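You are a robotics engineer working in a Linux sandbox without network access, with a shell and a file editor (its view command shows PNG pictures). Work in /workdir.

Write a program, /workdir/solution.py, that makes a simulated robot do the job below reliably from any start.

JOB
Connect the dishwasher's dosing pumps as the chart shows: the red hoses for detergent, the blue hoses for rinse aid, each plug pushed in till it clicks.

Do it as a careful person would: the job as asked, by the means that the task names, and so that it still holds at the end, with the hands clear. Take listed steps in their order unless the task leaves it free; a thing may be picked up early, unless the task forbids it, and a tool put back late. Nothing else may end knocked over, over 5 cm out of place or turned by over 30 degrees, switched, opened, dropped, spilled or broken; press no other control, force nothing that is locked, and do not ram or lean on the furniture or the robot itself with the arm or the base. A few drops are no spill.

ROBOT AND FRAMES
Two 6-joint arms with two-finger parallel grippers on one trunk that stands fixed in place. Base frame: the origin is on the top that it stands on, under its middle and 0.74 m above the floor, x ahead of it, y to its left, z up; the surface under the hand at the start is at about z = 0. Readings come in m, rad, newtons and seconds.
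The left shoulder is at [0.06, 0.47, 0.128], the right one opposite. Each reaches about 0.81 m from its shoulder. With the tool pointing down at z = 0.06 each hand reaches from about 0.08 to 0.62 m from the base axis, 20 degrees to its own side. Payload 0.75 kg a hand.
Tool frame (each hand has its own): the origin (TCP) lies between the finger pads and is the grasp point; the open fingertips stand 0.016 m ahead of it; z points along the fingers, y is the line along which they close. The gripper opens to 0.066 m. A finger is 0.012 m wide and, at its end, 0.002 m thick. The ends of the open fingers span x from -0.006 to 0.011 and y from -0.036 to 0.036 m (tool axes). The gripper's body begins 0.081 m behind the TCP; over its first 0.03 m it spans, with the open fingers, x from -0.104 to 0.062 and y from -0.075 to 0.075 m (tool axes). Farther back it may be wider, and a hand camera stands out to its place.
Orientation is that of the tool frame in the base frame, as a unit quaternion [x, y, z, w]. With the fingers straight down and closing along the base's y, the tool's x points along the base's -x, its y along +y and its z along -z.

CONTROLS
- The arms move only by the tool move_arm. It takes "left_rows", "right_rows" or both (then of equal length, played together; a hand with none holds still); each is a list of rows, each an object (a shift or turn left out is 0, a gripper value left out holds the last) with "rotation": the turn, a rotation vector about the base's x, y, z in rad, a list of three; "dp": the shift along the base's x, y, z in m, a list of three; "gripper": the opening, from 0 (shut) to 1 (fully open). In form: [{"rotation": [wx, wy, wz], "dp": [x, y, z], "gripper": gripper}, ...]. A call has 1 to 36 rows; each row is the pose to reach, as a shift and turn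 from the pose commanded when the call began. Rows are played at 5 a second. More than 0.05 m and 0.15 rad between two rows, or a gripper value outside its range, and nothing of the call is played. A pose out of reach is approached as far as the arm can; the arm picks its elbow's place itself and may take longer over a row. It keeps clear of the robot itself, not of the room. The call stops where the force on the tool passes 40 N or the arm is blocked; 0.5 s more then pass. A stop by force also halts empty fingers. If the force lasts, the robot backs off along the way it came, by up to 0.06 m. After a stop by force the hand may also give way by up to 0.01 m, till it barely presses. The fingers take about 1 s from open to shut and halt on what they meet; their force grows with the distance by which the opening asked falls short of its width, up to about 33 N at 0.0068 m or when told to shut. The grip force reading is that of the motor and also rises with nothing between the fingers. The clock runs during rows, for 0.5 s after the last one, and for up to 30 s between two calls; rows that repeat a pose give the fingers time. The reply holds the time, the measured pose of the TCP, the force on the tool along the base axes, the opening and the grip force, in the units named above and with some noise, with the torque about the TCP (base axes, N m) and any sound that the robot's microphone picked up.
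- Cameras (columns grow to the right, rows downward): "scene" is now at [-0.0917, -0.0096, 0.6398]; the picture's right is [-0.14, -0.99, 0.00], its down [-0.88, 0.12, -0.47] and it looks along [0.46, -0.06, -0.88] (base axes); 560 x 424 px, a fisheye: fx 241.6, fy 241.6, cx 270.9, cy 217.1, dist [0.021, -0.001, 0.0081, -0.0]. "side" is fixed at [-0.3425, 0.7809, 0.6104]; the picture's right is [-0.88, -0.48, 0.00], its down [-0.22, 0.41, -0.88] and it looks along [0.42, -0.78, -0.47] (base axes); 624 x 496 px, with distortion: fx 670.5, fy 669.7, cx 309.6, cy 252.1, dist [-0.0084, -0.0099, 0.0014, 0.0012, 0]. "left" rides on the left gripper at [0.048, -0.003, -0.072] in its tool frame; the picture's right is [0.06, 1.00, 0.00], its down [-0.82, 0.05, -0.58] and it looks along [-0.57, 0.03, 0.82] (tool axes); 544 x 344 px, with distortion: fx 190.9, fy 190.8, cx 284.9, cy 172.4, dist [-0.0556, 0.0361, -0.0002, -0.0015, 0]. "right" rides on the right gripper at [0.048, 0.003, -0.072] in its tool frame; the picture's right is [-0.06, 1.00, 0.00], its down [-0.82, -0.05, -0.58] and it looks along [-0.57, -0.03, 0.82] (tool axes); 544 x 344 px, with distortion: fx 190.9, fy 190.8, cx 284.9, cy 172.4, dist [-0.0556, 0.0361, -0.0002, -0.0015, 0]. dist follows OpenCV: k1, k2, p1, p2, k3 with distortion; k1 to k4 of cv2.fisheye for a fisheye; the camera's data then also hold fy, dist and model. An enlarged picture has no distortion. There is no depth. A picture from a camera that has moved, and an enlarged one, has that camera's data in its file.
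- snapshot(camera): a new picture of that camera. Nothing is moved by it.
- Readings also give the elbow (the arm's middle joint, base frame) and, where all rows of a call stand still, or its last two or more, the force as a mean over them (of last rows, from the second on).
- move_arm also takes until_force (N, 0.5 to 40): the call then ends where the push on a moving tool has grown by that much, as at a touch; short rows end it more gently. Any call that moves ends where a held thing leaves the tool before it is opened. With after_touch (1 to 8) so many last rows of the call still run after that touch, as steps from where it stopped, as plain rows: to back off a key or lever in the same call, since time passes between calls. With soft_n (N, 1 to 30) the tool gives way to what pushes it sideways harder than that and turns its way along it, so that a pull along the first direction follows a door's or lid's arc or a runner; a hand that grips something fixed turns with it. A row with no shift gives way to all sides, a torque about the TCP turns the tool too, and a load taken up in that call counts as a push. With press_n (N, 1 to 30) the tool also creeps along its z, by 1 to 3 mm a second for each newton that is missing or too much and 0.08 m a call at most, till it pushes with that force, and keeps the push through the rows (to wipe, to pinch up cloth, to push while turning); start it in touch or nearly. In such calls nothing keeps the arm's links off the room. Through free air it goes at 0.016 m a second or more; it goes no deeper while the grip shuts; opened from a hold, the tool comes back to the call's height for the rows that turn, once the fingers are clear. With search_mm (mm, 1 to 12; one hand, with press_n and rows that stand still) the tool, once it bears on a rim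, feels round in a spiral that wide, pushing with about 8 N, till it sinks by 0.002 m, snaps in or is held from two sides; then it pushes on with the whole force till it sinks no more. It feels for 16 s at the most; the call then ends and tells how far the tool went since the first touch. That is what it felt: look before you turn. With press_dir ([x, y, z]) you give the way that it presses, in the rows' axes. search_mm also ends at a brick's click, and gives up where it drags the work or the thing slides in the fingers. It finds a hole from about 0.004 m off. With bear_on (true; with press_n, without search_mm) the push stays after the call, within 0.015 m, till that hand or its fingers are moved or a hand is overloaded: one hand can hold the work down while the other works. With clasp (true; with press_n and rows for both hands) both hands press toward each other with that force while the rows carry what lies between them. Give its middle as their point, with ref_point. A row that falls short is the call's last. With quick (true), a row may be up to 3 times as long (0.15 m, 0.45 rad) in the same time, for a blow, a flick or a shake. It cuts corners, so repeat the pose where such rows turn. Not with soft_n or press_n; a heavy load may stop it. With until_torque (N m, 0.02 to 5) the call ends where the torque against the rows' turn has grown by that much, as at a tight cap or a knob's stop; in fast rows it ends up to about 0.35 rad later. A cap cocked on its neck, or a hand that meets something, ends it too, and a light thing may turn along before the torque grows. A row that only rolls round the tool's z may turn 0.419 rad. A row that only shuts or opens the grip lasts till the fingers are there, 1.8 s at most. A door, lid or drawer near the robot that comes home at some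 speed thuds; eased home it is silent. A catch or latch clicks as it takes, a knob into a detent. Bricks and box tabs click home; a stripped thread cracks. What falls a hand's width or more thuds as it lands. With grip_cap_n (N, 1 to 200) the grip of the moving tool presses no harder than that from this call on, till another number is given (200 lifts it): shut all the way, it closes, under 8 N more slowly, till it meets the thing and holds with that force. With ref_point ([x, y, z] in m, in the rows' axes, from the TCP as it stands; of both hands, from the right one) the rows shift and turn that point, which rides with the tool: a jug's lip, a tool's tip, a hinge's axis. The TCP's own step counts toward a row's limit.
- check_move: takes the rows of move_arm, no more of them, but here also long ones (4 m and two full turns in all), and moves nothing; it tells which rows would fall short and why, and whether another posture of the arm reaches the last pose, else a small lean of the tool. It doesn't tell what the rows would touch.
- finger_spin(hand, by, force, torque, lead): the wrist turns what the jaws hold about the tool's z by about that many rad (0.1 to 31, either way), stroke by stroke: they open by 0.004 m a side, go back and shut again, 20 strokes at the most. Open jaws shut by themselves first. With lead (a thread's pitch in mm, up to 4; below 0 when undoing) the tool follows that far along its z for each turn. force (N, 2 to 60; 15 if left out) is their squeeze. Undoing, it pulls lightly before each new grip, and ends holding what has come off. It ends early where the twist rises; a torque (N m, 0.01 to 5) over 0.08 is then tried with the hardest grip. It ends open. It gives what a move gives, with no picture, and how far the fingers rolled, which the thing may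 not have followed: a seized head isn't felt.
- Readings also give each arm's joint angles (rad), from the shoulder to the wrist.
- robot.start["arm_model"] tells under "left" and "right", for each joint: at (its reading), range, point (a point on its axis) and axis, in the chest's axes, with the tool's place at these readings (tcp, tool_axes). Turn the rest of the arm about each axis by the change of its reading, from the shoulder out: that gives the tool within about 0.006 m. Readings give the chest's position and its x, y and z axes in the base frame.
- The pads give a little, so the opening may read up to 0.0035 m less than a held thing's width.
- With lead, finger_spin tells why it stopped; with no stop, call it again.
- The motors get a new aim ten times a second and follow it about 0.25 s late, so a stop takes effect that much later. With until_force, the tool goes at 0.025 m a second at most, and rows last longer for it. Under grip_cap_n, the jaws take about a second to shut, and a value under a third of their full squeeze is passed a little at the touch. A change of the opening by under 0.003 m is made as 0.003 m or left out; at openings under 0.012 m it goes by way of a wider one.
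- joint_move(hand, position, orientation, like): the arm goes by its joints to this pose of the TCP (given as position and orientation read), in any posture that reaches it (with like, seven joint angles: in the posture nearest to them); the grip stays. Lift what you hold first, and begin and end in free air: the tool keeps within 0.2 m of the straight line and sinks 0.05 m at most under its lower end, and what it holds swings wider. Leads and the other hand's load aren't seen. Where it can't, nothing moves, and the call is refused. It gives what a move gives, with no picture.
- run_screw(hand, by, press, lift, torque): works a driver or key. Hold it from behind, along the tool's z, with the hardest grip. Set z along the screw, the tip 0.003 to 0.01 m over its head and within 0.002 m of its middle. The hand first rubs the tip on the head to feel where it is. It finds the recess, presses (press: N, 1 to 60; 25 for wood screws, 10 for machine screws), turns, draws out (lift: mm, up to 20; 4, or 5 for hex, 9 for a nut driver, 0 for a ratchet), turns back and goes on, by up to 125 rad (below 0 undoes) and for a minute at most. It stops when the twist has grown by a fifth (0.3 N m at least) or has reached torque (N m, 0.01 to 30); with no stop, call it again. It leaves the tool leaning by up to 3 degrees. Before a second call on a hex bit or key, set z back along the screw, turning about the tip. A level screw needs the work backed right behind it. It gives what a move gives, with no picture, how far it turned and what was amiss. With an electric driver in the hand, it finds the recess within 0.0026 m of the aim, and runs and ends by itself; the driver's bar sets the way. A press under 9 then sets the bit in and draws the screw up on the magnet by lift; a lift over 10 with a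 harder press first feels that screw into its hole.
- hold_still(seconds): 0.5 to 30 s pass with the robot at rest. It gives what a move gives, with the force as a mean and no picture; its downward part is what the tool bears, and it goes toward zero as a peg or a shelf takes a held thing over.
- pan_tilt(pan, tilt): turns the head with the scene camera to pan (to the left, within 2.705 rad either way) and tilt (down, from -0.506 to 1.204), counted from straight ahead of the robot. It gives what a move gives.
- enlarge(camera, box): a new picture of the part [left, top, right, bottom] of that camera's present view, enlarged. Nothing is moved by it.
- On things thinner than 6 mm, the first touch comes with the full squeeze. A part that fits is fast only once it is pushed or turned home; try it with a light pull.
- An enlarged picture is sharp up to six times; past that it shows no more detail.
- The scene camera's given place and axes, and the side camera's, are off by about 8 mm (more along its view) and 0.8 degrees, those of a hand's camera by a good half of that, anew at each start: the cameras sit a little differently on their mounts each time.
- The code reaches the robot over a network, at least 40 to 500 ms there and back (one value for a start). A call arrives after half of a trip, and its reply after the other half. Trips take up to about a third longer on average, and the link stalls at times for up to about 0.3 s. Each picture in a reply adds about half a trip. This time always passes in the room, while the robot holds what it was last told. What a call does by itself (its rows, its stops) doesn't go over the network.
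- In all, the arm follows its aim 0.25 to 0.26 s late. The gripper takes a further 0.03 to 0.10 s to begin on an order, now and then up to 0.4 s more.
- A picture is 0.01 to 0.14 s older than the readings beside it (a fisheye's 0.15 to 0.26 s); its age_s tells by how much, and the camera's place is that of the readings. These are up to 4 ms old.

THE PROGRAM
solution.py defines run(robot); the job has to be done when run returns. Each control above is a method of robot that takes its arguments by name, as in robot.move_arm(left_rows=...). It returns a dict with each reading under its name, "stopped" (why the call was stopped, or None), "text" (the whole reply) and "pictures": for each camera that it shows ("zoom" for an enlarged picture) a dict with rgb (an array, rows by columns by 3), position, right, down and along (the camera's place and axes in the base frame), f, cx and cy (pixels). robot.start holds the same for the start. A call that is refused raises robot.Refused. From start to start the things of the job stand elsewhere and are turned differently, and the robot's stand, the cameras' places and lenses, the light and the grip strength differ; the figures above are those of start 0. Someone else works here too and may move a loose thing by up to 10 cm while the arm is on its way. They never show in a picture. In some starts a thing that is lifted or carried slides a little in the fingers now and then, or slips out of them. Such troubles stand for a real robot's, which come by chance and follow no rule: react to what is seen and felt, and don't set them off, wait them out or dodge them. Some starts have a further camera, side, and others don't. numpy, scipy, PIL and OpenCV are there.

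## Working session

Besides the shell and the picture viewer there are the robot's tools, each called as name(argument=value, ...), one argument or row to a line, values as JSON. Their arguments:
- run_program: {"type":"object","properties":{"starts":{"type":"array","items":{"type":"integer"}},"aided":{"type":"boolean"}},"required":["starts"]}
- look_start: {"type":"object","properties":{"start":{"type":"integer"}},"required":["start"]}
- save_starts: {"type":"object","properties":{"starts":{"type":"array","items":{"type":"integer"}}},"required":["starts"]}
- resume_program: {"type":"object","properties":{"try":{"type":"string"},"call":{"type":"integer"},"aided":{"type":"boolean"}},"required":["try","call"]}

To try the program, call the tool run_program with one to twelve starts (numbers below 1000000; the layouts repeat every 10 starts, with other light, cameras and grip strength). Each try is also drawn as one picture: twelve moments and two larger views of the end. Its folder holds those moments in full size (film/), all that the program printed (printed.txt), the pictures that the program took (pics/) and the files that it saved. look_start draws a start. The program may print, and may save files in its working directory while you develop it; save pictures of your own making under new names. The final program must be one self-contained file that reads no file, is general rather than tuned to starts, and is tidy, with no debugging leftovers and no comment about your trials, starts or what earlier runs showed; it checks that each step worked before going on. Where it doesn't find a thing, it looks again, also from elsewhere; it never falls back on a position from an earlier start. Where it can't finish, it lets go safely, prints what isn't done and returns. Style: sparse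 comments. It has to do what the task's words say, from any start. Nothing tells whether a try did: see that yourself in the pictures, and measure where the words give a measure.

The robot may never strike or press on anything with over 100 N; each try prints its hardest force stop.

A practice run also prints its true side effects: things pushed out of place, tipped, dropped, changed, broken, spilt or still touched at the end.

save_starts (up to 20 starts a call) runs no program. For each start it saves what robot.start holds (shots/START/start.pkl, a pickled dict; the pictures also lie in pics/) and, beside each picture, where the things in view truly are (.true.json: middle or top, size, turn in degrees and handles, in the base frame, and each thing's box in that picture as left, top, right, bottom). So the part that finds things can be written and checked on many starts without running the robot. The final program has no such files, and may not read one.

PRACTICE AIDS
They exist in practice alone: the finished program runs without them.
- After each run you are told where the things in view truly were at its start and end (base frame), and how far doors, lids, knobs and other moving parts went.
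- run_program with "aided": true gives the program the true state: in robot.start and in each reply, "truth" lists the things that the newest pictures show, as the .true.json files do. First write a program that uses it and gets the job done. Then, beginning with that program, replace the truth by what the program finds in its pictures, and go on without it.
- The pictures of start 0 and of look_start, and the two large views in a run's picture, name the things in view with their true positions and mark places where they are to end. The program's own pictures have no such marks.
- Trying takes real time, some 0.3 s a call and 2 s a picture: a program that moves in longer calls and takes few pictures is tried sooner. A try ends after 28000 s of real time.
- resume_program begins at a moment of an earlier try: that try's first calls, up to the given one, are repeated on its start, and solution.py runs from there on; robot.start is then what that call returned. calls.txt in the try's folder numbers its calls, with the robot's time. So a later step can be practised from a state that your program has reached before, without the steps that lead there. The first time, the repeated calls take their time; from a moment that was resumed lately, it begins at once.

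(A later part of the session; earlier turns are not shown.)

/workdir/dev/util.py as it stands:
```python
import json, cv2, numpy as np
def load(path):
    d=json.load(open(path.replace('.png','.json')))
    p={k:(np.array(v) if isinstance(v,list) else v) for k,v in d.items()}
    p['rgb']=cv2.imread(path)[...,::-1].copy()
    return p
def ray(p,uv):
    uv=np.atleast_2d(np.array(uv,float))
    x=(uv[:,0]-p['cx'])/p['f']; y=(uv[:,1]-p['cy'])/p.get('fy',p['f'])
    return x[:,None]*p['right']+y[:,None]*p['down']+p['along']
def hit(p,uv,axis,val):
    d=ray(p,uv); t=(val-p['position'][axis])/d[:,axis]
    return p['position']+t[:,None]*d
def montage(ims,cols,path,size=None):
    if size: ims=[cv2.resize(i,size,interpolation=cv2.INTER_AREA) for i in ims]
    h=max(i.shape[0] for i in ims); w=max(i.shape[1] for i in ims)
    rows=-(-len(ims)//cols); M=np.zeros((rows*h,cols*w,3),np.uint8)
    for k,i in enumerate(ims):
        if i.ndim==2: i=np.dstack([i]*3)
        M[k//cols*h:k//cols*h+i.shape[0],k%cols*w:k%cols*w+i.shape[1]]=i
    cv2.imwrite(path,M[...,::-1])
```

```bash
cd /workdir; cat src/a_vis.py src/b_models.py src/c_arm.py
```

```text
from collections import namedtuple
from itertools import combinations

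import cv2
import numpy as np
from scipy.spatial.transform import Rotation

X, Y, Z = np.eye(3)
Fit = namedtuple("Fit", "view share count doubt")


def turn(vector):
    return cv2.Rodrigues(np.asarray(vector, float))[0]


def turn_vector(matrix):
    return Rotation.from_matrix(matrix).as_rotvec()


def pose(place=(0, 0, 0), axes=np.eye(3)):
    out = np.eye(4)
    out[:3, :3], out[:3, 3] = axes, place
    return out


def inverse(frame):
    return pose(-frame[:3, :3].T @ frame[:3, 3], frame[:3, :3].T)


def apply(frame, points):
    return np.asarray(points, float) @ frame[:3, :3].T + frame[:3, 3]


def nudge(step, pivot):
    """The motion that turns by step[3:] about pivot and shifts by step[:3]."""
    axes = turn(step[3:])
    return pose(pivot - axes @ pivot + step[:3], axes)


def unit(vectors):
    vectors = np.asarray(vectors, float)
    return vectors / (np.linalg.norm(vectors, axis=-1, keepdims=True) + 1e-12)


class Picture:
    def __init__(self, data):
        self.rgb = np.asarray(data["rgb"], np.float32)
        axes = np.column_stack([data["right"], data["down"], data["along"]])
        self.camera = pose(data["position"], Rotation.from_matrix(axes).as_matrix())
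        self.focal = np.array([data["f"], data.get("fy", data["f"])], float)
        self.centre = np.array([data["cx"], data["cy"]], float)
        self.dist = np.append(data.get("dist", []), np.zeros(5))
        self.fisheye = data.get("model") == "fisheye"
        self.size = np.array(self.rgb.shape[1::-1])
        self.smooth = cv2.GaussianBlur(self.rgb, (0, 0), 0.8)

    def pixels(self, points):
        """Pixels of points that are given in the camera's frame."""
        xy = points[..., :2] / np.maximum(points[..., 2:], 1e-3)
        r2 = (xy**2).sum(-1, keepdims=True)
        k = self.dist
        if self.fisheye:
            r = np.sqrt(r2) + 1e-9
            a = np.arctan(r)
            xy = xy * a * (1 + k[0] * a**2 + k[1] * a**4 + k[2] * a**6 + k[3] * a**8) / r
        elif k.any():
            r2 = np.minimum(r2, 5.0)
            skew = k[[3, 2]]
            xy = xy * (1 + k[0] * r2 + k[1] * r2**2 + k[4] * r2**3 + 2 * (xy @ skew)[..., None]) + r2 * skew
        return xy * self.focal + self.centre

    def inside(self, pixels, margin=0):
        return ((pixels >= margin) & (pixels <= self.size - 1 - margin)).all(-1)


def sample(image, pixels):
    grid = np.asarray(pixels, np.float32)
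    flat = grid.reshape(-1, 2)
    side = int(np.sqrt(len(flat))) + 1
    square = np.resize(flat, (side, side, 2))
    out = cv2.remap(image, square, None, cv2.INTER_LINEAR, borderMode=cv2.BORDER_REPLICATE)
    return out.reshape(side * side, -1)[:len(flat)].reshape(grid.shape[:-1] + image.shape[2:])


def line_edges(a, b, outward, step, spacing=0.003):
    """Edge points from a to b: place, direction, the way across, and the change of colour that way."""
    a, b = np.asarray(a, float), np.asarray(b, float)
    count = max(2, int(np.linalg.norm(b - a) / spacing))
    places = a + np.outer((np.arange(count) + 1) / (count + 1), b - a)
    return np.stack(np.broadcast_arrays(places, unit(b - a), outward, unit(step)), axis=1)


def rect_edges(centre, u, v, step):
    centre = np.asarray(centre, float)
    return np.concatenate([line_edges(centre + a - b, centre + a + b, unit(a), step)
                           for a, b in ((u, v), (-u, v), (v, u), (-v, u))])


def ring_edges(centre, radius, step, count):
    angles = np.linspace(0, 2 * np.pi, count, endpoint=False)
    out = np.outer(np.cos(angles), Y) + np.outer(np.sin(angles), Z)
    return np.stack(np.broadcast_arrays(centre + radius * out, np.cross(X, out), out, unit(step)), axis=1)


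def behind(outlines, margin=0.006):
    """A test for the pixels that these outlines, in the camera's frame, cover."""
    def hidden(picture, pixels):
        mask = np.zeros(picture.size[::-1], np.uint8)
        for outline in outlines:
            outline = np.round(picture.pixels(outline)).astype(np.int32)
            cv2.fillPoly(mask, [outline], 1)
            cv2.polylines(mask, [outline], True, 1, max(1, int(2 * margin * picture.focal[0])))
        return sample(mask, pixels) > 0
    return hidden


def change_along(change, step):
    """How much of a change of colour goes the way of a step; a step of nothing stands for any way."""
    return np.where(step.any(-1), (change * step).sum(-1), np.linalg.norm(change, axis=-1))


def find_edges(picture, view, edges, reach, hidden=None):
    """Seeks each edge across itself; gives the pixels found, the normals and how clear each find is."""
    at = picture.pixels(apply(view, edges[:, 0]))
    along, out = (picture.pixels(apply(view, edges[:, 0] + 1e-4 * edges[:, i])) - at for i in (1, 2))
    along = unit(along)
    normal = along[:, ::-1] * [1, -1]
    normal *= np.sign((normal * out).sum(1))[:, None]
    offsets = np.arange(-reach - 2, reach + 3)
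    track = at[:, None] + offsets[:, None] * normal[:, None]
    profile = sum(sample(picture.smooth, track + s * along[:, None]) for s in (-1.5, 0, 1.5)) / 3
    slope = change_along(profile[:, 2:] - profile[:, :-2], edges[:, None, 3])
    contrast = change_along(np.log((profile[:, 2:] + 20) / (profile[:, :-2] + 20)), edges[:, None, 3])
    peak = (slope[:, 1:-1] >= slope[:, :-2]) & (slope[:, 1:-1] > slope[:, 2:])
    merit = peak * np.clip(contrast[:, 1:-1], 0, 0.6) * np.exp(-0.5 * (offsets[2:-2] / (reach + 0.5))**2)
    if hidden is not None:
        merit *= ~hidden(picture, track[:, 2:-2])
    rows, best = np.arange(len(at)), merit.argmax(1)
    left, top, right = (slope[rows, best + i] for i in range(3))
    shift = offsets[best + 2] + np.clip(0.5 * (left - right) / np.minimum(left - 2 * top + right, -1e-6), -1, 1)
    seen = picture.inside(at, 3) & (apply(view, edges[:, 0])[:, 2] > 0.02)
    if hidden is not None:
        seen &= ~hidden(picture, at)
    return at + shift[:, None] * normal, normal, seen * np.clip(merit[rows, best] / 0.1 - 0.3, 0, 1), seen


def fit_view(pictures, edges_of, view, pivot, spread, reaches, hidden=None, start=None):
    """Fits a thing's pose in the camera's frame to its edges. Reaches are angles; spread is the prior's."""
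    step = np.zeros(6) if start is None else np.array(start, float)
    prior = np.diag(1 / np.square(spread))
    for reach in reaches:
        finds = []
        for picture in pictures:
            now = view @ nudge(step, pivot)
            edges, span = edges_of(now), max(2, int(reach * picture.focal[0]))
            found, normal, clear, seen = find_edges(picture, now, edges, span, hidden)
            finds.append((picture, edges[seen, 0], found[seen], normal[seen], clear[seen], max(0.6, span / 4)))

        def misses(step):
            now = view @ nudge(step, pivot)
            return np.concatenate([((p.pixels(apply(now, places)) - found) * normal).sum(1) / scale
                                   for p, places, found, normal, _, scale in finds])

        clear = np.concatenate([f[4] for f in finds])
        for _ in range(4):
            miss = misses(step)
            slope = np.column_stack([(misses(step + d) - miss) / 1e-5 for d in 1e-5 * np.eye(6)])
            weight = clear / (1 + miss**2 / 2)**2
            information = 0.3 * slope.T * weight @ slope + prior
            step = step - np.linalg.solve(information, 0.3 * slope.T * weight @ miss + prior @ step)
    return Fit(view @ nudge(step, pivot), weight.sum() / max(len(weight), 1), weight.sum(),
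               np.sqrt(np.diag(np.linalg.inv(information))))


def search_view(picture, edges, view, pivot, steps, blur, hidden=None, most=0.4):
    """Of many steps away from view, the one that lays the edges best on the picture's."""
    logs = np.log(cv2.GaussianBlur(picture.rgb, (0, 0), blur) + 20)
    at = picture.pixels(apply(view, edges[:, 0]))
    keep = picture.inside(at, -40) & (apply(view, edges[:, 0])[:, 2] > 0.02)
    edges, at = edges[keep], at[keep]
    along, out = (picture.pixels(apply(view, edges[:, 0] + 1e-4 * edges[:, i])) - at for i in (1, 2))
    normal = unit(along)[:, ::-1] * [1, -1]
    normal *= blur * np.sign((normal * out).sum(1))[:, None]
    grid = np.dstack(np.meshgrid(*map(np.arange, picture.size)))
    free = np.float32(picture.inside(grid, 2) & (True if hidden is None else ~hidden(picture, grid)))
    scores = []
    for some in np.array_split(steps, len(steps) // 500 + 1):
        turned = Rotation.from_rotvec(some[:, 3:]).as_matrix()
        places = (edges[:, 0] - pivot) @ turned.transpose(0, 2, 1) + pivot + some[:, None, :3]
        at = picture.pixels(apply(view, places))
        contrast = change_along(sample(logs, at + normal) - sample(logs, at - normal), edges[:, 3])
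        scores.append((np.clip(contrast, -most, most) * sample(free, at)).sum(1))
    return steps[np.concatenate(scores).argmax()]


def step_grid(*ranges):
    """All steps that lie within (limit, spacing) on each of the six axes."""
    axes = [np.arange(-round(r[0] / r[1]), round(r[0] / r[1]) + 1) * r[1] if r else [0.0] for r in ranges]
    return np.stack(np.meshgrid(*axes), -1).reshape(-1, 6)


RED, BLUE, WHITE, DARK, GREY, TABLE = (np.log(np.array(c) + 20.0) for c in (
    (170, 25, 22), (25, 60, 150), (200, 195, 185), (22, 22, 22), (105, 105, 105), (140, 118, 85)))


def finger_corners(width, side):
    """A finger's outline as its camera sees it: inner edge, the tip's two corners, outer edge."""
    corners = np.array([[-19.5, 4.8, -35], [-1.3, -0.5, 14.3], [8.7, -0.2, 15.4], [17.4, 21, -30]]) / 1000
    return (corners + width / 2 * Y) * [1, side, 1]


def finger_edges(width):
    edges = []
    for side in (1, -1):
        a, b, c, d = finger_corners(width, side)
        edges += [line_edges(p, q, out, GREY - DARK, 0.0015)
                  for p, q, out in ((a, b, -side * Y), (b, c, -side * Y), (c, d, X + Z))]
    return np.concatenate(edges)


def finger_outlines(width):
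    outlines = []
    for side in (1, -1):
        a, b, c, d = finger_corners(width, side)
        root, wide = a + 0.6 * (a - b), 0.1 * side * Y
        corners = np.array([root, b, c, d, d + wide + 0.001 * X, root + wide])
        outlines.append(np.concatenate([np.linspace(p, q, 8) for p, q in zip(corners, np.roll(corners, -1, 0))]))
    return outlines


# The rig's frame: origin under the middle of the block's face, x into the faces, y to the left.
PORT_Z = 0.04
COLOURS = {"red": RED, "blue": BLUE}
CHART = {"red": (("OUTLET", 0.33), ("IN", 0.199), ("OUT", 0.145), ("WASH", 0.03)),
         "blue": (("OUTLET", -0.33), ("IN", -0.145), ("OUT", -0.199), ("RINSE", -0.03))}


def rig_edges(from_above):
    edges = []
    for colour, side in ((RED, 1), (BLUE, -1)):
        can, pump, block = side * np.array([0.33, 0.172, 0.03])
        for y, face, hole, rim in ((can, colour, 0.0034, 0.0051), (pump + 0.027, WHITE, 0.004, 0),
                                   (pump - 0.027, WHITE, 0.004, 0), (block, DARK, 0.0035, 0.005)):
            label = rect_edges([0, y, 0.062], 0.0219 * Y, 0.0064 * Z, (GREY if face is DARK else face) - DARK)
            edges += [label, ring_edges(np.array([0, y, PORT_Z]), hole, GREY - DARK, 20)]
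            if rim:
                edges.append(ring_edges(np.array([0, y, PORT_Z]), rim, face - GREY, 20))
        for y, half, z, face in ((can, 0.045, 0.0017, colour), (pump, 0.05, 0.003, WHITE), (block, 0.027, 0.002, DARK)):
            edges.append(line_edges([0.001, y - half, z], [0.001, y + half, z], -Z, TABLE - face))
        for z, out in ((0.058, -Z), (0.0664, Z)):
            edges.append(line_edges([0, block - 0.018, z], [0, block + 0.018, z], out, DARK - WHITE, 0.002))
        edges += [line_edges([0.003, side * 0.062, 0.005], [0.003, side * 0.062, 0.065], side * Y, TABLE - DARK),
                  rect_edges([0, can, 0.1119], 0.044 * Y, 0.025 * Z, colour - WHITE),
                  ring_edges(np.array([-0.0126, pump, 0.1009]), 0.0081, colour - GREY, 16),
                  ring_edges(np.array([-0.0076, pump, 0.1009]), 0.0259, WHITE - colour, 32)]
        if from_above:
            edges.append(rect_edges([0.0354, pump, 0.1321], 0.045 * Y, 0.015 * X, WHITE - colour))
            edges += [line_edges([0.002, can + s * 0.05, 0], [0.002, can + s * 0.05, 0.15], s * Y, TABLE - colour, 0.005)
                      for s in (1, -1)]
    return np.concatenate(edges)


def face_edges(y):
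    """The finer edges on the face of the canister, pump or block that has a port at y."""
    side, colour = (1, RED) if y > 0 else (-1, BLUE)

    def level(y, half, z, out, step):
        return line_edges([0, y - half, z], [0, y + half, z], out, step, 0.002)

    if abs(y) > 0.3:
        middle, half, ports, face = y, 0.0497, [y], colour
        edges = [level(y, 0.04, 0.0868, -Z, colour - WHITE)]
    elif abs(y) > 0.1:
        middle, half, ports, face = side * 0.172, 0.0536, [side * 0.145, side * 0.199], WHITE
        edges = [ring_edges(np.array([-0.007, middle, 0.1011]), 0.0259, WHITE - colour, 64)]
    else:
        middle, half, ports, face = 0, 0.0619, [y, -y], DARK
        edges = [level(y, 0.018, z, out, DARK - WHITE) for y in ports for z, out in ((0.058, -Z), (0.0664, Z))]
    for y in ports:
        edges += [level(y, 0.02, z, out, (GREY if face is DARK else face) - DARK) for z, out in ((0.0556, -Z), (0.0685, Z))]
        edges.append(ring_edges(np.array([0, y, PORT_Z]), 0.00396, GREY - DARK, 24))
        if face is not WHITE:
            edges.append(ring_edges(np.array([0, y, PORT_Z]), 0.00474, face - GREY, 24))
    for s in (1, -1):
        edges.append(line_edges([0.003, middle + s * half, 0.007], [0.003, middle + s * half, 0.06], s * Y,
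                                (TABLE - face) * (face is not WHITE), 0.0015))
    return np.concatenate(edges)


RIG_EDGES, RIG_EDGES_FROM_ABOVE = rig_edges(False), rig_edges(True)

# A plug's frame: origin in its middle, x toward the pin. Its body is three eight-cornered rings.
PLUG_HALF, PLUG_Z, HOSE_LENGTH, HOSE_RADIUS = 0.024, 0.0074, 0.38, 0.0036
PLUG_RINGS = np.array([[[x, r * np.cos(a), r * np.sin(a)] for a in np.pi / 8 * np.arange(1, 16, 2)]
                       for x, r in ((-0.024, 0.0045), (-0.016, 0.008), (0.01, 0.008))])
HANGING_HOSE = np.array([[-24, 5, 3], [-24, -5, 3], [-50, -8, -30], [-50, 8, -30]]) / 1000


def plug_outline(view):
    corners = apply(view, PLUG_RINGS.reshape(-1, 3))
    return corners[cv2.convexHull(np.float32(1000 * corners[:, :2] / corners[:, 2:]), returnPoints=False)[:, 0]]


def plug_edges(view, colour):
    """The edges of the facets in sight; across the outline the colour also grows paler."""
    rings, beside, eye = PLUG_RINGS, np.roll(PLUG_RINGS, -1, 1), inverse(view)[:3, 3]
    normals = np.cross(beside[:-1] - rings[:-1], rings[1:] - rings[:-1])
    shown = np.vstack([[eye[0] < -PLUG_HALF] * 8, ((eye - rings[:-1]) * normals).sum(-1) > 0, [False] * 8])
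    lines = [(rings[k, i], beside[k, i], shown[k, i], shown[k + 1, i]) for k, i in np.ndindex(3, 8)]
    lines += [(rings[k, i], rings[k + 1, i], shown[k + 1, i - 1], shown[k + 1, i]) for k, i in np.ndindex(2, 8)]
    edges = []
    for a, b, one, other in lines:
        under_hose = a[2] + b[2] < -0.005 and abs(a[1] + b[1]) < 0.009
        steps = [np.zeros(3)] + [COLOURS[colour].mean() - COLOURS[colour]] * int(one != other)
        if (one or other) and not under_hose:
            edges += [line_edges(a, b, unit(a + b + 0.012 * X), step, 0.001) for step in steps]
    return np.concatenate(edges)


def difference(a, b):
    return np.append(a[:3, 3] - b[:3, 3], turn_vector(a[:3, :3] @ b[:3, :3].T))


def moved(frame, step):
    step = np.append(step, np.zeros(3))
    return pose(frame[:3, 3] + step[:3], turn(step[3:6]) @ frame[:3, :3])


def between(a, b, shift, angle):
    """Even steps from a to b, none longer than shift and angle."""
    whole = difference(b, a)
    count = int(max(np.linalg.norm(whole[:3]) / shift, np.linalg.norm(whole[3:]) / angle)) + 1
    return [moved(a, whole * (i + 1) / count) for i in range(count)]


class Arm:
    """One arm. Its joints are soft and stick, so each aim leads its joint by the width of that play."""

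    JOINTS = [0, 1, 3, 4, 5, 6]
    STIFFNESS = np.array([150, 300, 250, 80, 70, 10])
    MOST_SAG = np.array([0.012, 0.012, 0.015, 0.04, 0.04, 0.04])

    def __init__(self, robot, side):
        self.robot, self.side = robot, side
        model = robot.start["arm_model"][side]
        chest = np.array(robot.start["chest position"])
        self.rest = np.array(model["at"])[self.JOINTS]
        self.hinges = np.array(model["point"])[self.JOINTS] + chest
        self.axes = unit(np.array(model["axis"])[self.JOINTS])
        self.rest_tcp = np.array(model["tcp"]) + chest
        self.clicked = False
        self.read(robot.start)
        self.aim, self.sag = self.tool, np.zeros(6)

    def read(self, reply):
        self.tool = pose(reply[self.side + "_position"],
                         Rotation.from_quat(reply[self.side + "_orientation"]).as_matrix())
        self.joints = np.array(reply[self.side + "_joint angles"])[self.JOINTS]
        self.width = reply[self.side + "_width"]
        self.force = np.array(reply[self.side + "_wrist_force"])
        self.stopped = reply.get("stopped")
        self.clicked |= "snap" in str(reply.get("heard", ""))

    def jacobian(self, joints):
        frame, axes, hinges = np.eye(4), [], []
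        for axis, hinge, angle in zip(self.axes, self.hinges, joints - self.rest):
            axes.append(frame[:3, :3] @ axis)
            hinges.append(apply(frame, hinge))
            frame = frame @ nudge(np.append(np.zeros(3), axis * angle), hinge)
        return np.vstack([np.cross(axes, apply(frame, self.rest_tcp) - np.array(hinges)).T, np.transpose(axes)])

    def play(self, tool):
        reach = np.linalg.norm(tool[:2, 3] - self.hinges[0, :2])
        return np.array([0.0025, 0.003 + 0.028 * reach, 0.007, 0.002, 0.003, 0.001])

    def rows(self, aims):
        steps = [difference(aim, self.aim) for aim in aims]
        return [{"dp": step[:3].tolist(), "rotation": step[3:].tolist()} for step in steps]

    def send(self, aims, gripper=None):
        aims = [aim for a, b in zip([self.aim] + aims, aims) for aim in between(a, b, 0.048, 0.145)]
        for first in range(0, len(aims), 36):
            rows = self.rows(aims[first:first + 36])
            if gripper is not None:
                rows[0]["gripper"] = gripper
            reply = self.robot.move_arm(**{self.side + "_rows": rows})
            self.read(reply)
            self.aim = moved(self.tool, self.sag) if "out of reach" in reply["text"] else aims[first:first + 36][-1]
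            if self.stopped:
                self.aim, self.sag = self.tool, np.zeros(6)
                break

    def reaches(self, goals):
        return "short" not in self.robot.check_move(**{self.side + "_rows": self.rows(goals)})["text"]

    def go(self, goals, gripper=None, pace=0.03):
        place, joints, aims = self.tool, self.joints, []
        for goal in goals:
            for step in between(place, goal, pace, 0.1):
                change = np.linalg.lstsq(self.jacobian(joints), difference(step, place), rcond=0.005)[0]
                place, joints = step, joints + change
                way = np.sign(change) * (abs(change) > 0.0008)
                aims.append(moved(place, self.sag + self.jacobian(joints) @ (way * self.play(place))))
        before = self.joints
        self.send(aims + aims[-1:], gripper)
        if not self.stopped:
            jacobian, play = self.jacobian(self.joints), self.play(self.tool)
            lead, sag = np.linalg.solve(jacobian, np.column_stack([difference(self.aim, self.tool), self.sag])).T
            went = (abs(self.joints - before) > 0.001) & (way != 0)
            sag = jacobian @ np.where(went, lead - way * play, np.clip(sag, lead - play, lead + play))
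            self.sag = np.clip(sag, -self.MOST_SAG, self.MOST_SAG)

    def press(self, goal, force, point):
        """A short step, with the lead that each joint needs for a force at a point on top."""
        jacobian = self.jacobian(self.joints)
        change = np.linalg.lstsq(jacobian, difference(goal, self.tool), rcond=0.005)[0]
        wrench = np.append(force, np.cross(point - self.tool[:3, 3], force))
        lead = np.clip(change / 0.001, -1, 1) * self.play(goal) + jacobian.T @ wrench / self.STIFFNESS
        step = difference(moved(goal, self.sag + jacobian @ lead), self.aim)
        self.send([moved(self.aim, step * share) for share in (0.5, 1, 1)])

    def relax(self):
        step = difference(moved(self.tool, self.sag), self.aim)
        self.send([moved(self.aim, step * share) for share in (0.35, 0.7, 1)])

    def grip(self, opening):
        self.send([self.aim] * 2, opening)
```

```bash
cd /workdir; cat dev/dbg.py dev/drop.py dev/tap.py dev/m.py dev/lg.sh dev/ds.py; ls runs | tail -20
```

```text
import io, functools, traceback
OUT = io.StringIO(); SHORT = []
def P(*a): print(f'[{len(LOG)-1}]', *a, file=OUT)
_fit = fit_view; LAST = {}; KEEP = []
def fit_view(pictures, edges_of, *a, **k):
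    f = _fit(pictures, edges_of, *a, **k); LAST['fit'] = f
    im = overlay(pictures[-1], f.view, edges_of(f.view))[::-1, ::-1, ::-1]
    cv2.imwrite(f'ov_{len(LOG)-1:03d}.jpg', im)
    return f
def truth_near(hand, p):
    try:
        T = [t for t in hand.robot.last.get('truth', []) if 'plug' in t['name']]
        q = apply(hand.rig, p[:3, 3]); t = min(T, key=lambda t: np.linalg.norm(q - t['centre']))
        return f"truth {t['centre']} {t['yaw']+90} {t['tilt']}"
    except Exception: return ''
def wrap(cls, name, after):
    f = getattr(cls, name)
    @functools.wraps(f)
    def g(self, *a, **k):
        r = f(self, *a, **k); after(self, r, *a, **k); return r
    setattr(cls, name, g)
def tipof(h): 
    p = h.pose @ h.held; t = apply(p, PLUG_HALF * X); y = min((y for c in CHART.values() for _, y in c), key=lambda y: abs(y - t[1]))
    return (t - [0, y, PORT_Z]) * 1000
def a_go(h, r, *goals, **k):
    P(' go', h.side, goals[-1][:3, 3] * 1000, 'miss', difference(h.pose, goals[-1])[:3] * 1000, 'F', h.arm.force, r, h.arm.stopped or '', h.robot.last.get('heard', ''), '' if h.held is None else f'tip {tipof(h)}')
wrap(Hand, 'go', a_go)
wrap(Hand, 'find_fingers', lambda h, r: P('fingers', r, ff(LAST['fit'])))
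wrap(Hand, 'find_rig', lambda h, r, *a: P('rig', r, h.error * 1000, ff(LAST['fit']), '' if h.held is None else f'tip {tipof(h)}'))
wrap(Hand, 'find_plug', lambda h, r, *a: P('plug', None if r is None else mm(r) + truth_near(h, r), ff(LAST['fit'])))
wrap(Job, 'check_grip', lambda j, r, c: P('grip', r, j.hands[c].arm.width, apply(inverse(j.hands[c].held), FINGERTIP) * 1000, np.degrees(turn_vector((grasp(0.61, 0, 0, 0) @ j.hands[c].held)[:3, :3])), f"{LAST['fit'].share:.2f}"))
def tr(h):
    try:
        t = apply(h.plug, PLUG_HALF * X); y = min((y for c in CHART.values() for _, y in c), key=lambda y: abs(y - t[1]))
        T = [t for t in h.robot.last['truth'] if 'plug' in t['name']]; x0 = 0.3 if h.rig[0, 3] > 0.275 else 0.25
        t = min(T, key=lambda t: np.linalg.norm(np.array(t['centre']) - [x0 - 0.024, y + 0.02, 0.04]))
        e = (h.plug[:3, 3] - np.array(t['centre']) + [x0, 0.02, 0]) * 1000
        return f"T{(np.array(t['centre']) - [x0 - 0.024, y + 0.02, 0.04]) * 1000} {t['yaw'] + 90:.0f} {t['tilt'] - 90} E{e}"
    except Exception: return ''
wrap(Hand, 'press', lambda h, r, g, f: P('  press', f, tipof(h), tr(h), h.arm.force, h.robot.last.get('heard', ''), h.arm.stopped or ''))
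wrap(Hand, 'reaches', lambda h, r, *g: P('  reaches', r, mm(g[-1])[:24], '' if r else h.robot.last['text'][22:150]))
CUR = {}
def a_tasks(j, r, plan, colours):
    CUR['im'] = np.ascontiguousarray(plan.rgb.astype('u1')); CUR['n'] = len(LOG) - 1
    P('TASKS', [(round(float(t.cost), 2), round(float(plan.crowding(t.plug)), 2), t.colour[0], str(t.plug[:2, 3] * 1000), t.port, t.sure) for t in r[:5]])
    cv2.imwrite(f"plan_{CUR['n']:03d}.jpg", CUR['im'][::-1, ::-1, ::-1]); SHORT.append(f"|{CUR['n']}")
def arrow(a, b, colour):
    px = lambda p: tuple(np.round(1000 * (np.asarray(p)[:2] - Plan.CORNER)[::-1]).astype(np.int32))
    cv2.arrowedLine(CUR['im'], px(a), px(b), colour, 2); cv2.imwrite(f"plan_{CUR['n']:03d}.jpg", CUR['im'][::-1, ::-1, ::-1])
wrap(Job, 'tasks', a_tasks)
wrap(Job, 'free_spot', lambda j, r, plan, t, *a: (arrow(t.plug[:3, 3], r, (255, 255, 0)), P('SPOT', r * 1000)))
wrap(Job, 'pick', lambda j, r, t, h: (arrow(t.plug[:3, 3], [0, t.port], (0, 255, 0)), P('PICK', r, mm(t.plug), t.port), SHORT.append(f'{t.port}' + ('' if r else ' NOPICK'))))
wrap(Job, 'draw_clear', lambda j, r, plan, t: (P('DRAW', mm(t.plug), j.hands[t.colour].arm.width), SHORT.append(f'draw{t.port}')))
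wrap(Plan, 'plugs', lambda p, r, c, n: P('plugs', c, [(round(float(a), 2), str(q[:2, 3] * 1000), round(np.degrees(heading(q)))) for a, q in r]))
wrap(Plan, 'trace', lambda p, r, *a: P('trace', [round(float(c)) for c, _ in r]))
wrap(Plan, 'pairs', lambda p, r, *a: P('trace pairs', {k: v[2] for k, v in r.items()}))
wrap(Job, 'push', lambda j, r, h, at: (P('PUSH', r), SHORT.append('+' if r else 'j' if h.depth > ENTERED else 'm')))
wrap(Job, 'insert', lambda j, r, *a: (P('INSERT', r), SHORT.append('' if r else ' NOINS')))
wrap(Job, 'hold_for', lambda j, r, *a: (P('HOLD', None if r is None else np.degrees(turn_vector(r[:3, :3] @ facing(0, 0).T))), SHORT.append('~' if r is not None and abs(r[2, 1]) > 0.05 else '')))
wrap(Job, 'secure', lambda j, r, c, y: (P('SECURE', y, y in j.latched), SHORT.append('.' if y in j.latched else f' s{y}!')))
wrap(Job, 'plan_from_hand', lambda j, r, c: SHORT.append(' HANDPLAN'))
wrap(Job, 'find_rig', lambda j, r: P('HEADRIG', r, ff(LAST['fit'])))
_init = Job.__init__
def init(self, robot):
    global JOB; JOB = self; _init(self, robot)
Job.__init__ = init
_run = run
def run(robot):
    try: _run(Tap(robot))
    except Exception: traceback.print_exc(file=OUT); print(traceback.format_exc()[-600:])
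    finally:
        dump(); open('dbg.txt', 'w').write(OUT.getvalue()); print(''.join(x if x[:1] != '|' else x + ':' for x in SHORT)[-900:])

import random
_insert = Job.insert; DROPS = {}
def insert(self, colour, y):
    hand = self.hands[colour]
    rnd = random.Random(int(1e4 * abs(y + 1) + 1e5 * abs(self.robot.start['left_wrist_force'][0] + self.robot.start['right_wrist_force'][1] * 7 + self.robot.start['left_position'][0])) + DROPS.get(y, 0))
    DROPS[y] = DROPS.get(y, 0) + 1
    if DROPS[y] == 1 and rnd.random() < 0.75:
        at = lambda d: entering(y, d, 0) @ inverse(hand.held)
        lifted = moved(hand.pose, [min(0, at(-0.024)[0, 3] - hand.pose[0, 3]), 0, 0.06])
        way = [lifted] + between(lifted, moved(at(-0.024), 0.03 * Z), 0.02, 0.3) + [at(-0.024)]
        hand.go(*way[:rnd.randint(max(1, len(way) // 2), len(way))], pace=0.02)
        hand.arm.grip(0.5); hand.go(moved(hand.pose, 0.03 * Z)); hand.arm.grip(0)
        P('DROPPED', y); SHORT.append('D')
        return False
    return _insert(self, colour, y)
Job.insert = insert


import pickle, time
np.set_printoptions(precision=1, suppress=True, linewidth=200)
LOG = []
class Tap:
    def __init__(self, robot):
        self._r = robot; self.start = robot.start; self.Refused = robot.Refused; self.last = robot.start
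        LOG.append(('start', {}, {k: v for k, v in robot.start.items() if k != 'pictures'}))
    def __getattr__(self, name):
        f = getattr(self._r, name)
        def call(**kw):
            r = f(**kw); self.last = r
            LOG.append((name, kw, {k: v for k, v in r.items() if k != 'pictures'}))
            return r
        return call
def dump():
    pickle.dump(LOG, open('log.pkl', 'wb'))
def ori(yaw, tilt):
    return turn(Z*np.radians(yaw)) @ turn(-Y*np.radians(tilt)) @ np.diag([-1., 1, -1])
def overlay(pic,view,edges,k=1,gamma=0.7):
    im=cv2.resize((255*(pic.rgb/255)**gamma).astype('u1'),None,fx=k,fy=k,interpolation=cv2.INTER_CUBIC)
    for u,v in (pic.pixels(apply(view,edges[:,0]))+0.5)*k-0.5:
        if abs(u)<5000 and abs(v)<5000: cv2.circle(im,(int(u*16),int(v*16)),8,(0,255,0),-1,cv2.LINE_AA,4)
    return im
def mm(f): return f'{f[:3,3]*1000}{np.degrees(turn_vector(f[:3,:3]))}'
def ff(f): return f'(share {f.share:.2f} n {f.count:.0f} sd {f.doubt[:3]*1000}{np.degrees(f.doubt[3:])})'
import sys,glob; sys.path.insert(0,'dev')
from util import *
fs=[]; d=None
for a in sys.argv[2:]:
    if '_start' in a: d='runs/'+a; continue
    if '-' in a and a[0].isdigit():
        lo,hi=map(int,a.split('-')); fs+=[f for f in sorted(glob.glob(d+'/ov_*.jpg')) if lo<=int(f[-7:-4])<=hi]
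    elif a[0]=='p': fs+=sorted(glob.glob(d+'/plan_*.jpg')) if a=='p' else glob.glob(d+f'/plan_{int(a[1:]):03d}.jpg')
    elif a[0]=='r': fs+=glob.glob(d+f'/pics/{int(a[1:]):03d}_*.png')
    else: fs+=glob.glob(d+f'/ov_{int(a):03d}.jpg')
ims=[]
for f in fs:
    im=cv2.imread(f)[...,::-1]
    if 'plan' in f: im=cv2.resize(im[:400,80:920],None,fx=0.65,fy=0.65,interpolation=cv2.INTER_AREA)
    im=np.ascontiguousarray(im); cv2.putText(im,f.split('start')[1].replace('.jpg',''),(4,14),0,0.5,(255,255,0)); ims.append(im)
montage(ims,int(sys.argv[1]),'pics/a.png')
#!/bin/bash
# lg.sh RUN FROM TO
awk -v a=$2 -v b=$3 '{n=substr($1,2)+0; if(n>=a&&n<=b)print}' runs/$1/dbg.txt | grep -vE "plugs |trace " | sed -E 's/ sd \[[^]]*\]\[[^]]*\]//; s/ +/ /g; s/go (right|left) //; s/\[ /[/g; s/ True *$//' | cut -c1-${4:-170}
import sys,pickle,importlib; sys.path.insert(0,'dev')
from replay import *
run=sys.argv[1]; S=importlib.import_module('sol'+run)
ts=S.Job.tasks; fr=S.Hand.find_rig; fp=S.Hand.find_plug
for s in sys.argv[2:]:
    R=Replay(f'runs/{run}_start{s}'); D=[]
    def find_rig(h,pictures,edges,around,doubt):
        d=dict(kind='rig',s=int(s),run=run,i=R.i,files=[R.pics[R.i-k] for k in range(len(pictures))][::-1],prev=R.pics.get(R.i-1),around=around,doubt=doubt,view=h.view,held=h.held,tool_view=h.tool_view,width=h.arm.width,truth=R.last.get('truth'),pose=h.pose,side=h.side,reading=S.inverse(h.rig)@h.arm.tool)
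        d['out']=fr(h,pictures,edges,around,doubt); d['after']=h.pose; D.append(d); return d['out']
    def find_plug(h,colour,guess,searches):
        o=fp(h,colour,guess,searches)
        D.append(dict(kind='plug',s=int(s),run=run,i=R.i,file=R.pics[R.i],colour=colour,guess=guess,out=o,view=h.view,held=h.held,tool_view=h.tool_view,width=h.arm.width,truth=R.last.get('truth'),pose=h.pose,fingers=h.fingers())); return o
    PL=[]
    def tasks(j,plan,colours):
        PL.append(dict(s=int(s),run=run,i=R.i,rgb=plan.rgb.astype('u1'),view=plan.view,done=set(j.done),colours=list(colours),truth=R.last.get('truth'),rig={c:h.rig for c,h in j.hands.items()}))
        return ts(j,plan,colours)
    S.Job.tasks=tasks
    S.Hand.find_rig=find_rig; S.Hand.find_plug=find_plug
    try: S.Job(R).work()
    except Exception as e: print('ended',R.i,repr(e))
    pickle.dump(PL,open(f'dev/p{run}_{s}.pkl','wb')); pickle.dump(D,open(f'dev/d{run}_{s}.pkl','wb')); print(s,len(D),R.i,len(R.L))
024_start5
024_start7
024_start8
024_start9
025_start40
025_start41
025_start42
025_start45
025_start46
025_start47
025_start48
025_start49
026_start50
026_start51
026_start53
026_start54
026_start55
026_start57
026_start58
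026_start59
```

```bash
cd /workdir; for s in 50 51 57 59; do tail -3 runs/026_start$s/printed.txt | cut -c1-900; echo; done; python3 dev/m.py 3 026_start50 p; ls runs/026_start50/plan_* | wc -l
```

```text
Not done: no plug is home in red IN
|28:~0.33D|52:~0.33+|101:0.199D|120:draw0.199|123:draw0.199|126:draw0.199|129:draw0.199|132:0.03D|152:0.145D|173:0.145+|217:draw0.03|229:0.03+|269:~-0.33+|313:-0.145D|332:-0.145+|372:-0.199D|393:-0.03+|436:-0.199 NOPICK|443:-0.199 NOPICK|450:draw-0.199|462:-0.199 NOPICK|469:-0.199 NOPICK|476:draw0.199|479:draw-0.199|490:-0.199 NOPICK|497:-0.199 NOPICK|504:draw0.199|507:draw0.199|510:draw0.199|513:draw-0.199|527:-0.199+|568:draw0.199|571:draw0.199|574:draw0.199|577:draw0.199|580:draw0.199|583:draw0.199|586:draw0.199|589:draw0.199|592:draw0.199

Not done: no plug is home in red WASH, blue OUTLET
|28:0.145+|69:0.03D|88:draw0.03|101:-0.199D|120:-0.199+|163:-0.03D|182:-0.03+|224:~0.33D|246:0.199D|263:0.199+|302:0.33+|343:-0.145D|360:-0.145+|402:-0.33D|419:draw-0.33|422:draw-0.33|425:draw-0.33|428:draw-0.33|431:draw-0.33|434:draw-0.33|437:draw-0.33|440:draw-0.33|443:draw-0.33|446:draw-0.33|449:draw-0.33|452:draw-0.33|455:draw-0.33|458:draw-0.33|461:draw-0.33|464:draw-0.33|467:draw-0.33|470:draw-0.33|473:draw-0.33|476:draw-0.33|479:draw-0.33|482:draw-0.33|485:draw-0.33|488:draw-0.33|491:draw-0.33|494:draw-0.33

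All eight plugs are clicked in as the chart shows.
|28:0.03D|48:0.145D|67:-0.199D|86:-0.03D|106:-0.03+|152:-0.199+|200:-0.145D|218:-0.33D|239:~0.33D|264:0.199+|308:~0.33+|355:-0.145+|397:draw-0.33|411:draw-0.33|425:draw-0.33|439:draw-0.33|453:draw-0.33|464:draw-0.33|476:draw-0.33|487:draw-0.33|501:draw-0.33|515:draw-0.33|527:draw-0.33|538:draw-0.33|549:draw-0.33|562:0.03+|608:0.145+|652:draw-0.33|662:-0.33+|700:...... s-0.199!.|748:-0.199+|791:........

Not done: no plug is home in blue RINSE
|28:-0.145D|45:-0.33+|85:-0.145+|130:-0.199D|149:-0.199+|188:-0.03D|208:draw-0.03|211:draw-0.03|214:draw-0.03|217:0.03+|261:0.145+|302:0.33D|321:0.199D|342:0.33+|388:0.199+|430:draw-0.03|433:draw-0.03|436:draw-0.03|439:draw-0.03|442:draw-0.03|445:draw-0.03|448:draw-0.03|451:draw-0.03|454:draw-0.03|457:draw-0.03|460:draw-0.03|463:draw-0.03|466:draw-0.03|469:draw-0.03|472:draw-0.03|475:draw-0.03|478:draw-0.03|481:draw-0.03|484:draw-0.03|487:draw-0.03|490:draw-0.03|493:draw-0.03|496:draw-0.03|499:draw-0.03|502:draw-0.03

40
```

```bash
cd /workdir; python3 dev/m.py 3 026_start50 p120 p436 p592 026_start51 p88 p419 026_start59 p208 p430 026_start57 p397 p453 p549 p652 p748
```

```text
(no output)
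```

View /workdir/pics/a.png

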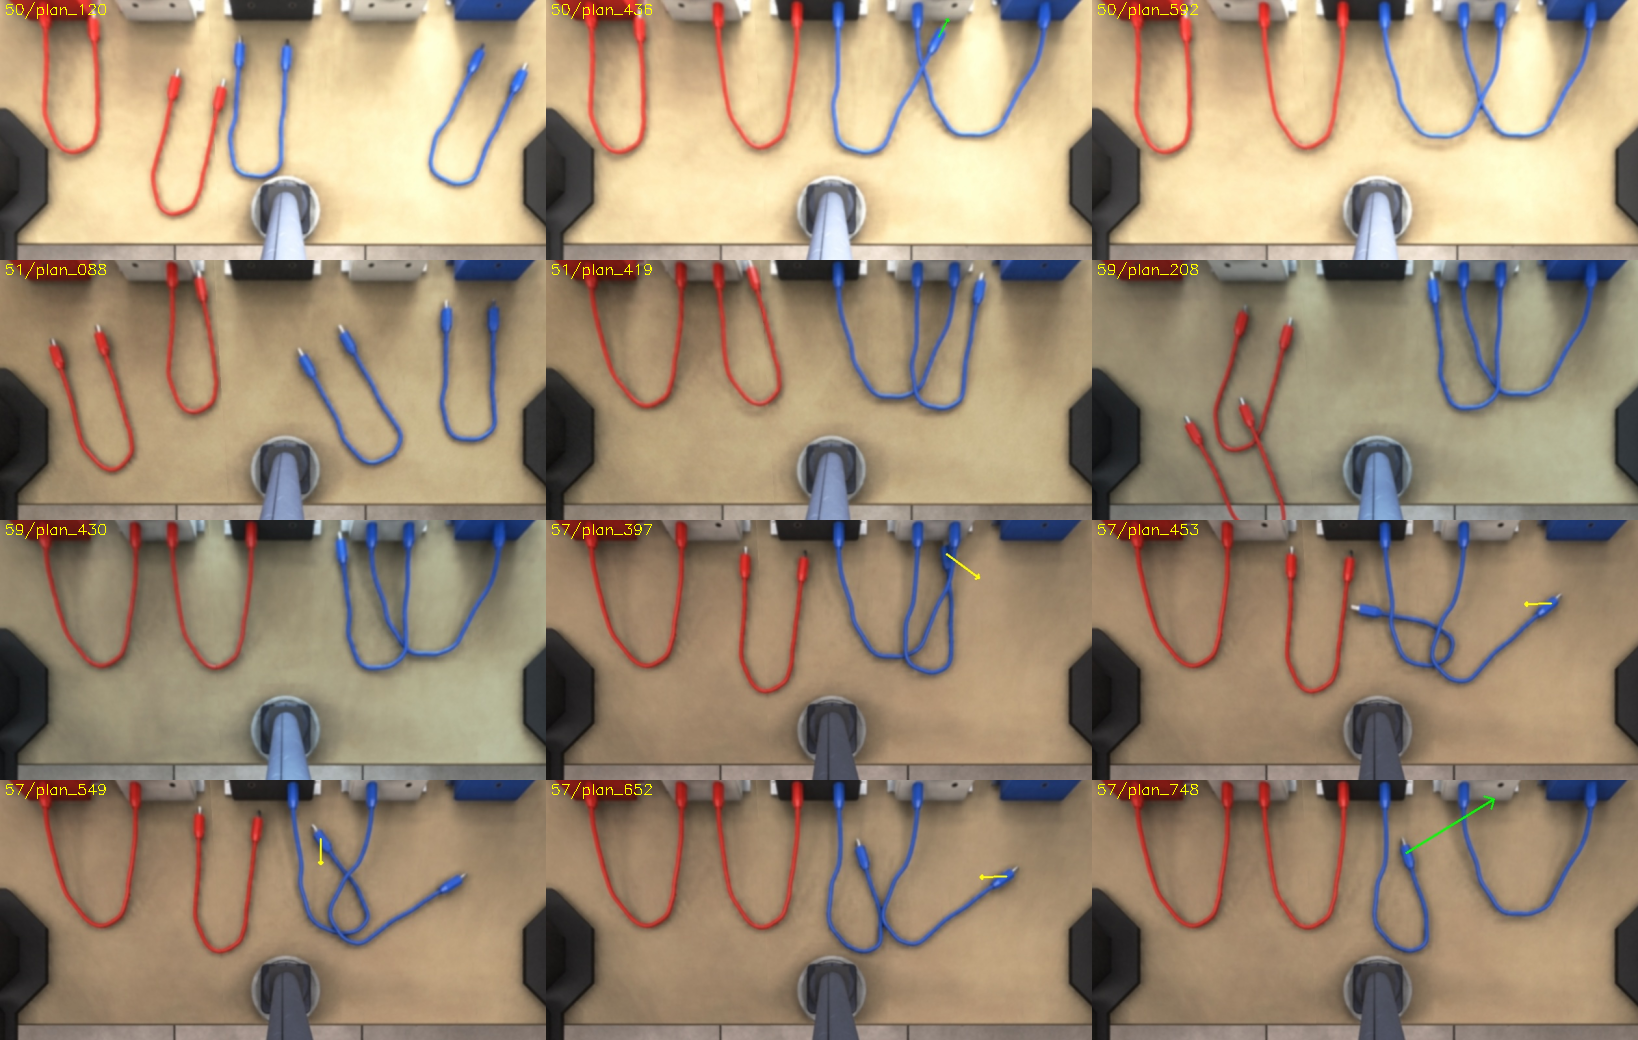

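```bash
cd /workdir; grep -E "^\[(119|120|121|122)\]" runs/026_start50/dbg.txt | cut -c1-260; echo; grep -E "^\[(88|89|90|419|420)\]" runs/026_start51/dbg.txt | cut -c1-260; echo; grep -E "^\[(208|209|430|431)\]" runs/026_start59/dbg.txt | cut -c1-260
```

```text
[120] plugs red [(0.99, '[-116.   80.]', -12), (0.99, '[-100.  151.]', -12), (0.73, '[-34. 271.]', -156), (0.61, '[-44. 278.]', 168), (0.61, '[-151.   83.]', -174), (0.59, '[-135.  153.]', -174)]
[120] trace [141, 1370, 408, 32, 28, 1381, 404]
[120] trace [2033, 105, 3, 931, 770, 99, 21]
[120] trace [2983, 3, 102, 1978, 1786, 22, 123]
[120] trace [564, 3608, 2207, 803, 821, 3391, 2031]
[120] trace [514, 2997, 1763, 724, 768, 2813, 1620]
[120] trace [3298, 827, 842, 1772, 1661, 790, 786]
[120] trace [1943, 338, 389, 963, 877, 361, 487]
[120] trace pairs {(0, 3): True, (1, 2): True}
[120] plugs blue [(1.0, '[-52. -20.]', 0), (0.99, '[ -90. -380.]', -24), (0.99, '[ -57. -316.]', -24), (0.98, '[-49.  50.]', -6), (0.62, '[-87. -14.]', 162), (0.61, '[ -87. -296.]', 138), (0.6, '[-84.  58.]', 162)]
[120] trace [102, 6592, 4512, 4, 116, 4734, 23]
[120] trace [2799, 105, 7, 4897, 2894, 28, 4976]
[120] trace [3033, 8, 101, 5080, 3135, 107, 5180]
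[120] trace [4, 6064, 3879, 98, 24, 4066, 107]
[120] trace [378, 5138, 2996, 343, 399, 3042, 386]
[120] trace [4864, 827, 844, 7477, 4749, 803, 7331]
[120] trace [823, 7684, 4914, 832, 750, 4928, 784]
[120] trace pairs {(0, 3): True, (1, 2): True}
[120] TASKS [(-3.0, 0.02, 'r', '[-34. 271.]', 0.199, True), (0.26, 0.0, 'r', '[-116.   80.]', 0.03, True), (0.46, 0.0, 'r', '[-100.  151.]', 0.145, True), (0.55, 0.0, 'b', '[ -90. -380.]', -0.33, True), (0.61, 0.0, 'b', '[ -57. -316.]', -0.145, True)]
[120] HOLD None
[120] DRAW [-34.  271.    7.4][  -0.   -0. -156.] 0.0249
[121]  go left [-95.4 453.8 300. ] miss [ 0.5  0.2 -0.7] F [2.  2.7 7.4] True   

[88] plugs red [(0.99, '[-93. 264.]', 18), (0.98, '[-114.  333.]', 18), (0.71, '[-33. 103.]', -150), (0.64, '[-42. 110.]', 174), (0.62, '[-128.  258.]', 180), (0.6, '[-149.  327.]', 180)]
[88] trace [48, 557, 1262, 32, 28, 609, 1314]
[88] trace [1589, 112, 3, 2051, 2080, 138, 21]
[88] trace [661, 3, 106, 1166, 1239, 21, 105]
[88] trace [170, 627, 1506, 83, 66, 681, 1555]
[88] trace [233, 584, 1463, 137, 106, 634, 1508]
[88] trace [759, 764, 423, 1171, 1278, 756, 410]
[88] trace [1377, 846, 824, 2070, 2245, 768, 795]
[88] trace pairs {(0, 3): False, (1, 2): True}
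[88] plugs blue [(1.0, '[ -57. -267.]', 0), (1.0, '[ -55. -339.]', 0), (1.0, '[-129.  -51.]', 30), (0.99, '[ -92. -113.]', 30), (0.62, '[ -90. -334.]', 162), (0.59, '[ -92. -262.]', 162), (0.59, '[-125. -125.]', -168)]
[88] trace [109, 3, 1924, 1192, 21, 107, 1354]
[88] trace [3, 106, 1666, 691, 133, 22, 773]
[88] trace [635, 1725, 99, 3, 1881, 751, 21]
[88] trace [1168, 2035, 3, 109, 2255, 1304, 125]
[88] trace [786, 836, 4567, 2650, 795, 727, 2666]
[88] trace [818, 803, 2758, 1421, 681, 777, 1388]
[88] trace [974, 1809, 308, 339, 2044, 1178, 378]
[88] trace pairs {(0, 1): True, (2, 3): True}
[88] TASKS [(-3.0, 0.0, 'r', '[-33. 103.]', 0.03, False), (0.16, 0.0, 'b', '[-129.  -51.]', -0.03, True), (0.16, 0.0, 'b', '[ -92. -113.]', -0.199, True), (0.18, 0.0, 'r', '[-114.  333.]', 0.33, True), (0.38, 0.0, 'b', '[ -57. -267.]', -0.145, True)]
[88] HOLD None
[88] HOLD None
[88] HOLD None
[88] HOLD None
[88] HOLD None
[89]   reaches True [-72.  156.5  15.6][  4. 
[89] HOLD [  0. -35.   0.]
[419] plugs red [(0.56, '[-190.  277.]', 90), (0.56, '[-51. 349.]', 180), (0.56, '[-60. 143.]', -162), (0.55, '[-75. 344.]', 180)]
[419] trace [72, 689, 2277, 64, 2154]
[419] trace [69, 587, 783, 38, 834]
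[419] trace [1565, 2612, 811, 1762, 845]
[419] trace [483, 20, 397, 332, 208]
[419] trace [1548, 2111, 708, 1737, 786]
[419] trace pairs {}
[419] plugs blue [(0.74, '[ -33. -240.]', 150), (0.67, '[ -42. -247.]', -174), (0.64, '[-52. -30.]', 180), (0.64, '[ -96. -155.]', -174)]
[419] trace [181, 31, 28, 20, 251]
[419] trace [872, 818, 791, 2573, 1112]
[419] trace [781, 758, 716, 2274, 775]
[419] trace [1181, 2859, 2692, 774, 1361]
[419] trace [293, 211, 197, 834, 94]
[419] trace pairs {(0, 1): False}
[419] TASKS [(-3.0, 0.0, 'b', '[ -33. -240.]', -0.33, False)]
[419] DRAW [ -33.  -240.     7.4][  0.   0. 150.] 0.0251
[420]  go right [-108.  -495.5  300. ] miss [ 0.4 -0.3  0.4] F [-3.7 -1.2  5. ] True   

[208] plugs red [(1.0, '[-205.  183.]', 24), (1.0, '[-232.  266.]', 30), (0.99, '[-83. 120.]', -12), (0.98, '[-63. 189.]', -12), (0.6, '[-246.  168.]', -60), (0.6, '[-95. 202.]', 150), (0.6, '[-116.  132.]', 150)]
[208] trace [74, 3, 227, 90, 12, 79, 220]
[208] trace [3, 50, 109, 160, 20, 148, 103]
[208] trace [200, 120, 135, 2, 217, 21, 149]
[208] trace [88, 169, 2, 113, 162, 113, 22]
[208] trace [371, 548, 204, 168, 471, 131, 158]
[208] trace [1899, 2827, 829, 844, 2495, 802, 767]
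[208] trace [19, 40, 281, 360, 26, 380, 404]
[208] trace pairs {(0, 1): True, (2, 3): True}
[208] plugs blue [(0.73, '[ -36. -105.]', 168), (0.7, '[-144. -198.]', 18), (0.62, '[ -50. -151.]', 180), (0.62, '[ -60. -343.]', 174)]
[208] trace [201, 30, 288, 64, 20]
[208] trace [641, 136, 109, 173, 46]
[208] trace [407, 85, 651, 128, 146]
[208] trace [333, 637, 60, 357, 312]
[208] trace [888, 2308, 2565, 1649, 800]
[208] trace pairs {(0, 1): False}
[208] TASKS [(-3.0, 0.0, 'b', '[ -36. -105.]', -0.03, False), (0.34, 0.0, 'r', '[-83. 120.]', 0.03, True), (0.34, 0.0, 'r', '[-63. 189.]', 0.145, True), (0.48, 0.0, 'r', '[-232.  266.]', 0.33, True), (0.6, 0.0, 'r', '[-83. 120.]', 0.199, True)]
[208] HOLD None
[208] HOLD None
[208] HOLD None
[208] HOLD None
[208] DRAW [ -36.  -105.     7.4][  0.   0. 168.] 0.025
[209]  go right [ -93.8 -486.   300. ] miss [ 1.4 -0.4 -0.5] F [ 4.3 -2.6  9.7] True   
[430] plugs blue [(0.73, '[ -36. -105.]', 168), (0.7, '[-144. -198.]', 18), (0.62, '[ -50. -151.]', 180), (0.61, '[ -60. -343.]', 174)]
[430] trace [208, 31, 289, 61, 20]
[430] trace [647, 142, 107, 177, 47]
[430] trace [405, 88, 659, 128, 146]
[430] trace [332, 639, 60, 363, 329]
[430] trace [894, 2313, 2565, 1652, 800]
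[430] trace pairs {(0, 1): False}
[430] TASKS [(-3.0, 0.0, 'b', '[ -36. -105.]', -0.03, False)]
[430] HOLD None
[430] HOLD None
[430] HOLD None
[430] HOLD None
[430] DRAW [ -36.  -105.     7.4][  0.   0. 168.] 0.025
[431]  go right [ -93.8 -486.   300. ] miss [-1.6 -0.   4.7] F [-3.6  2.4 -5.1] True   
```

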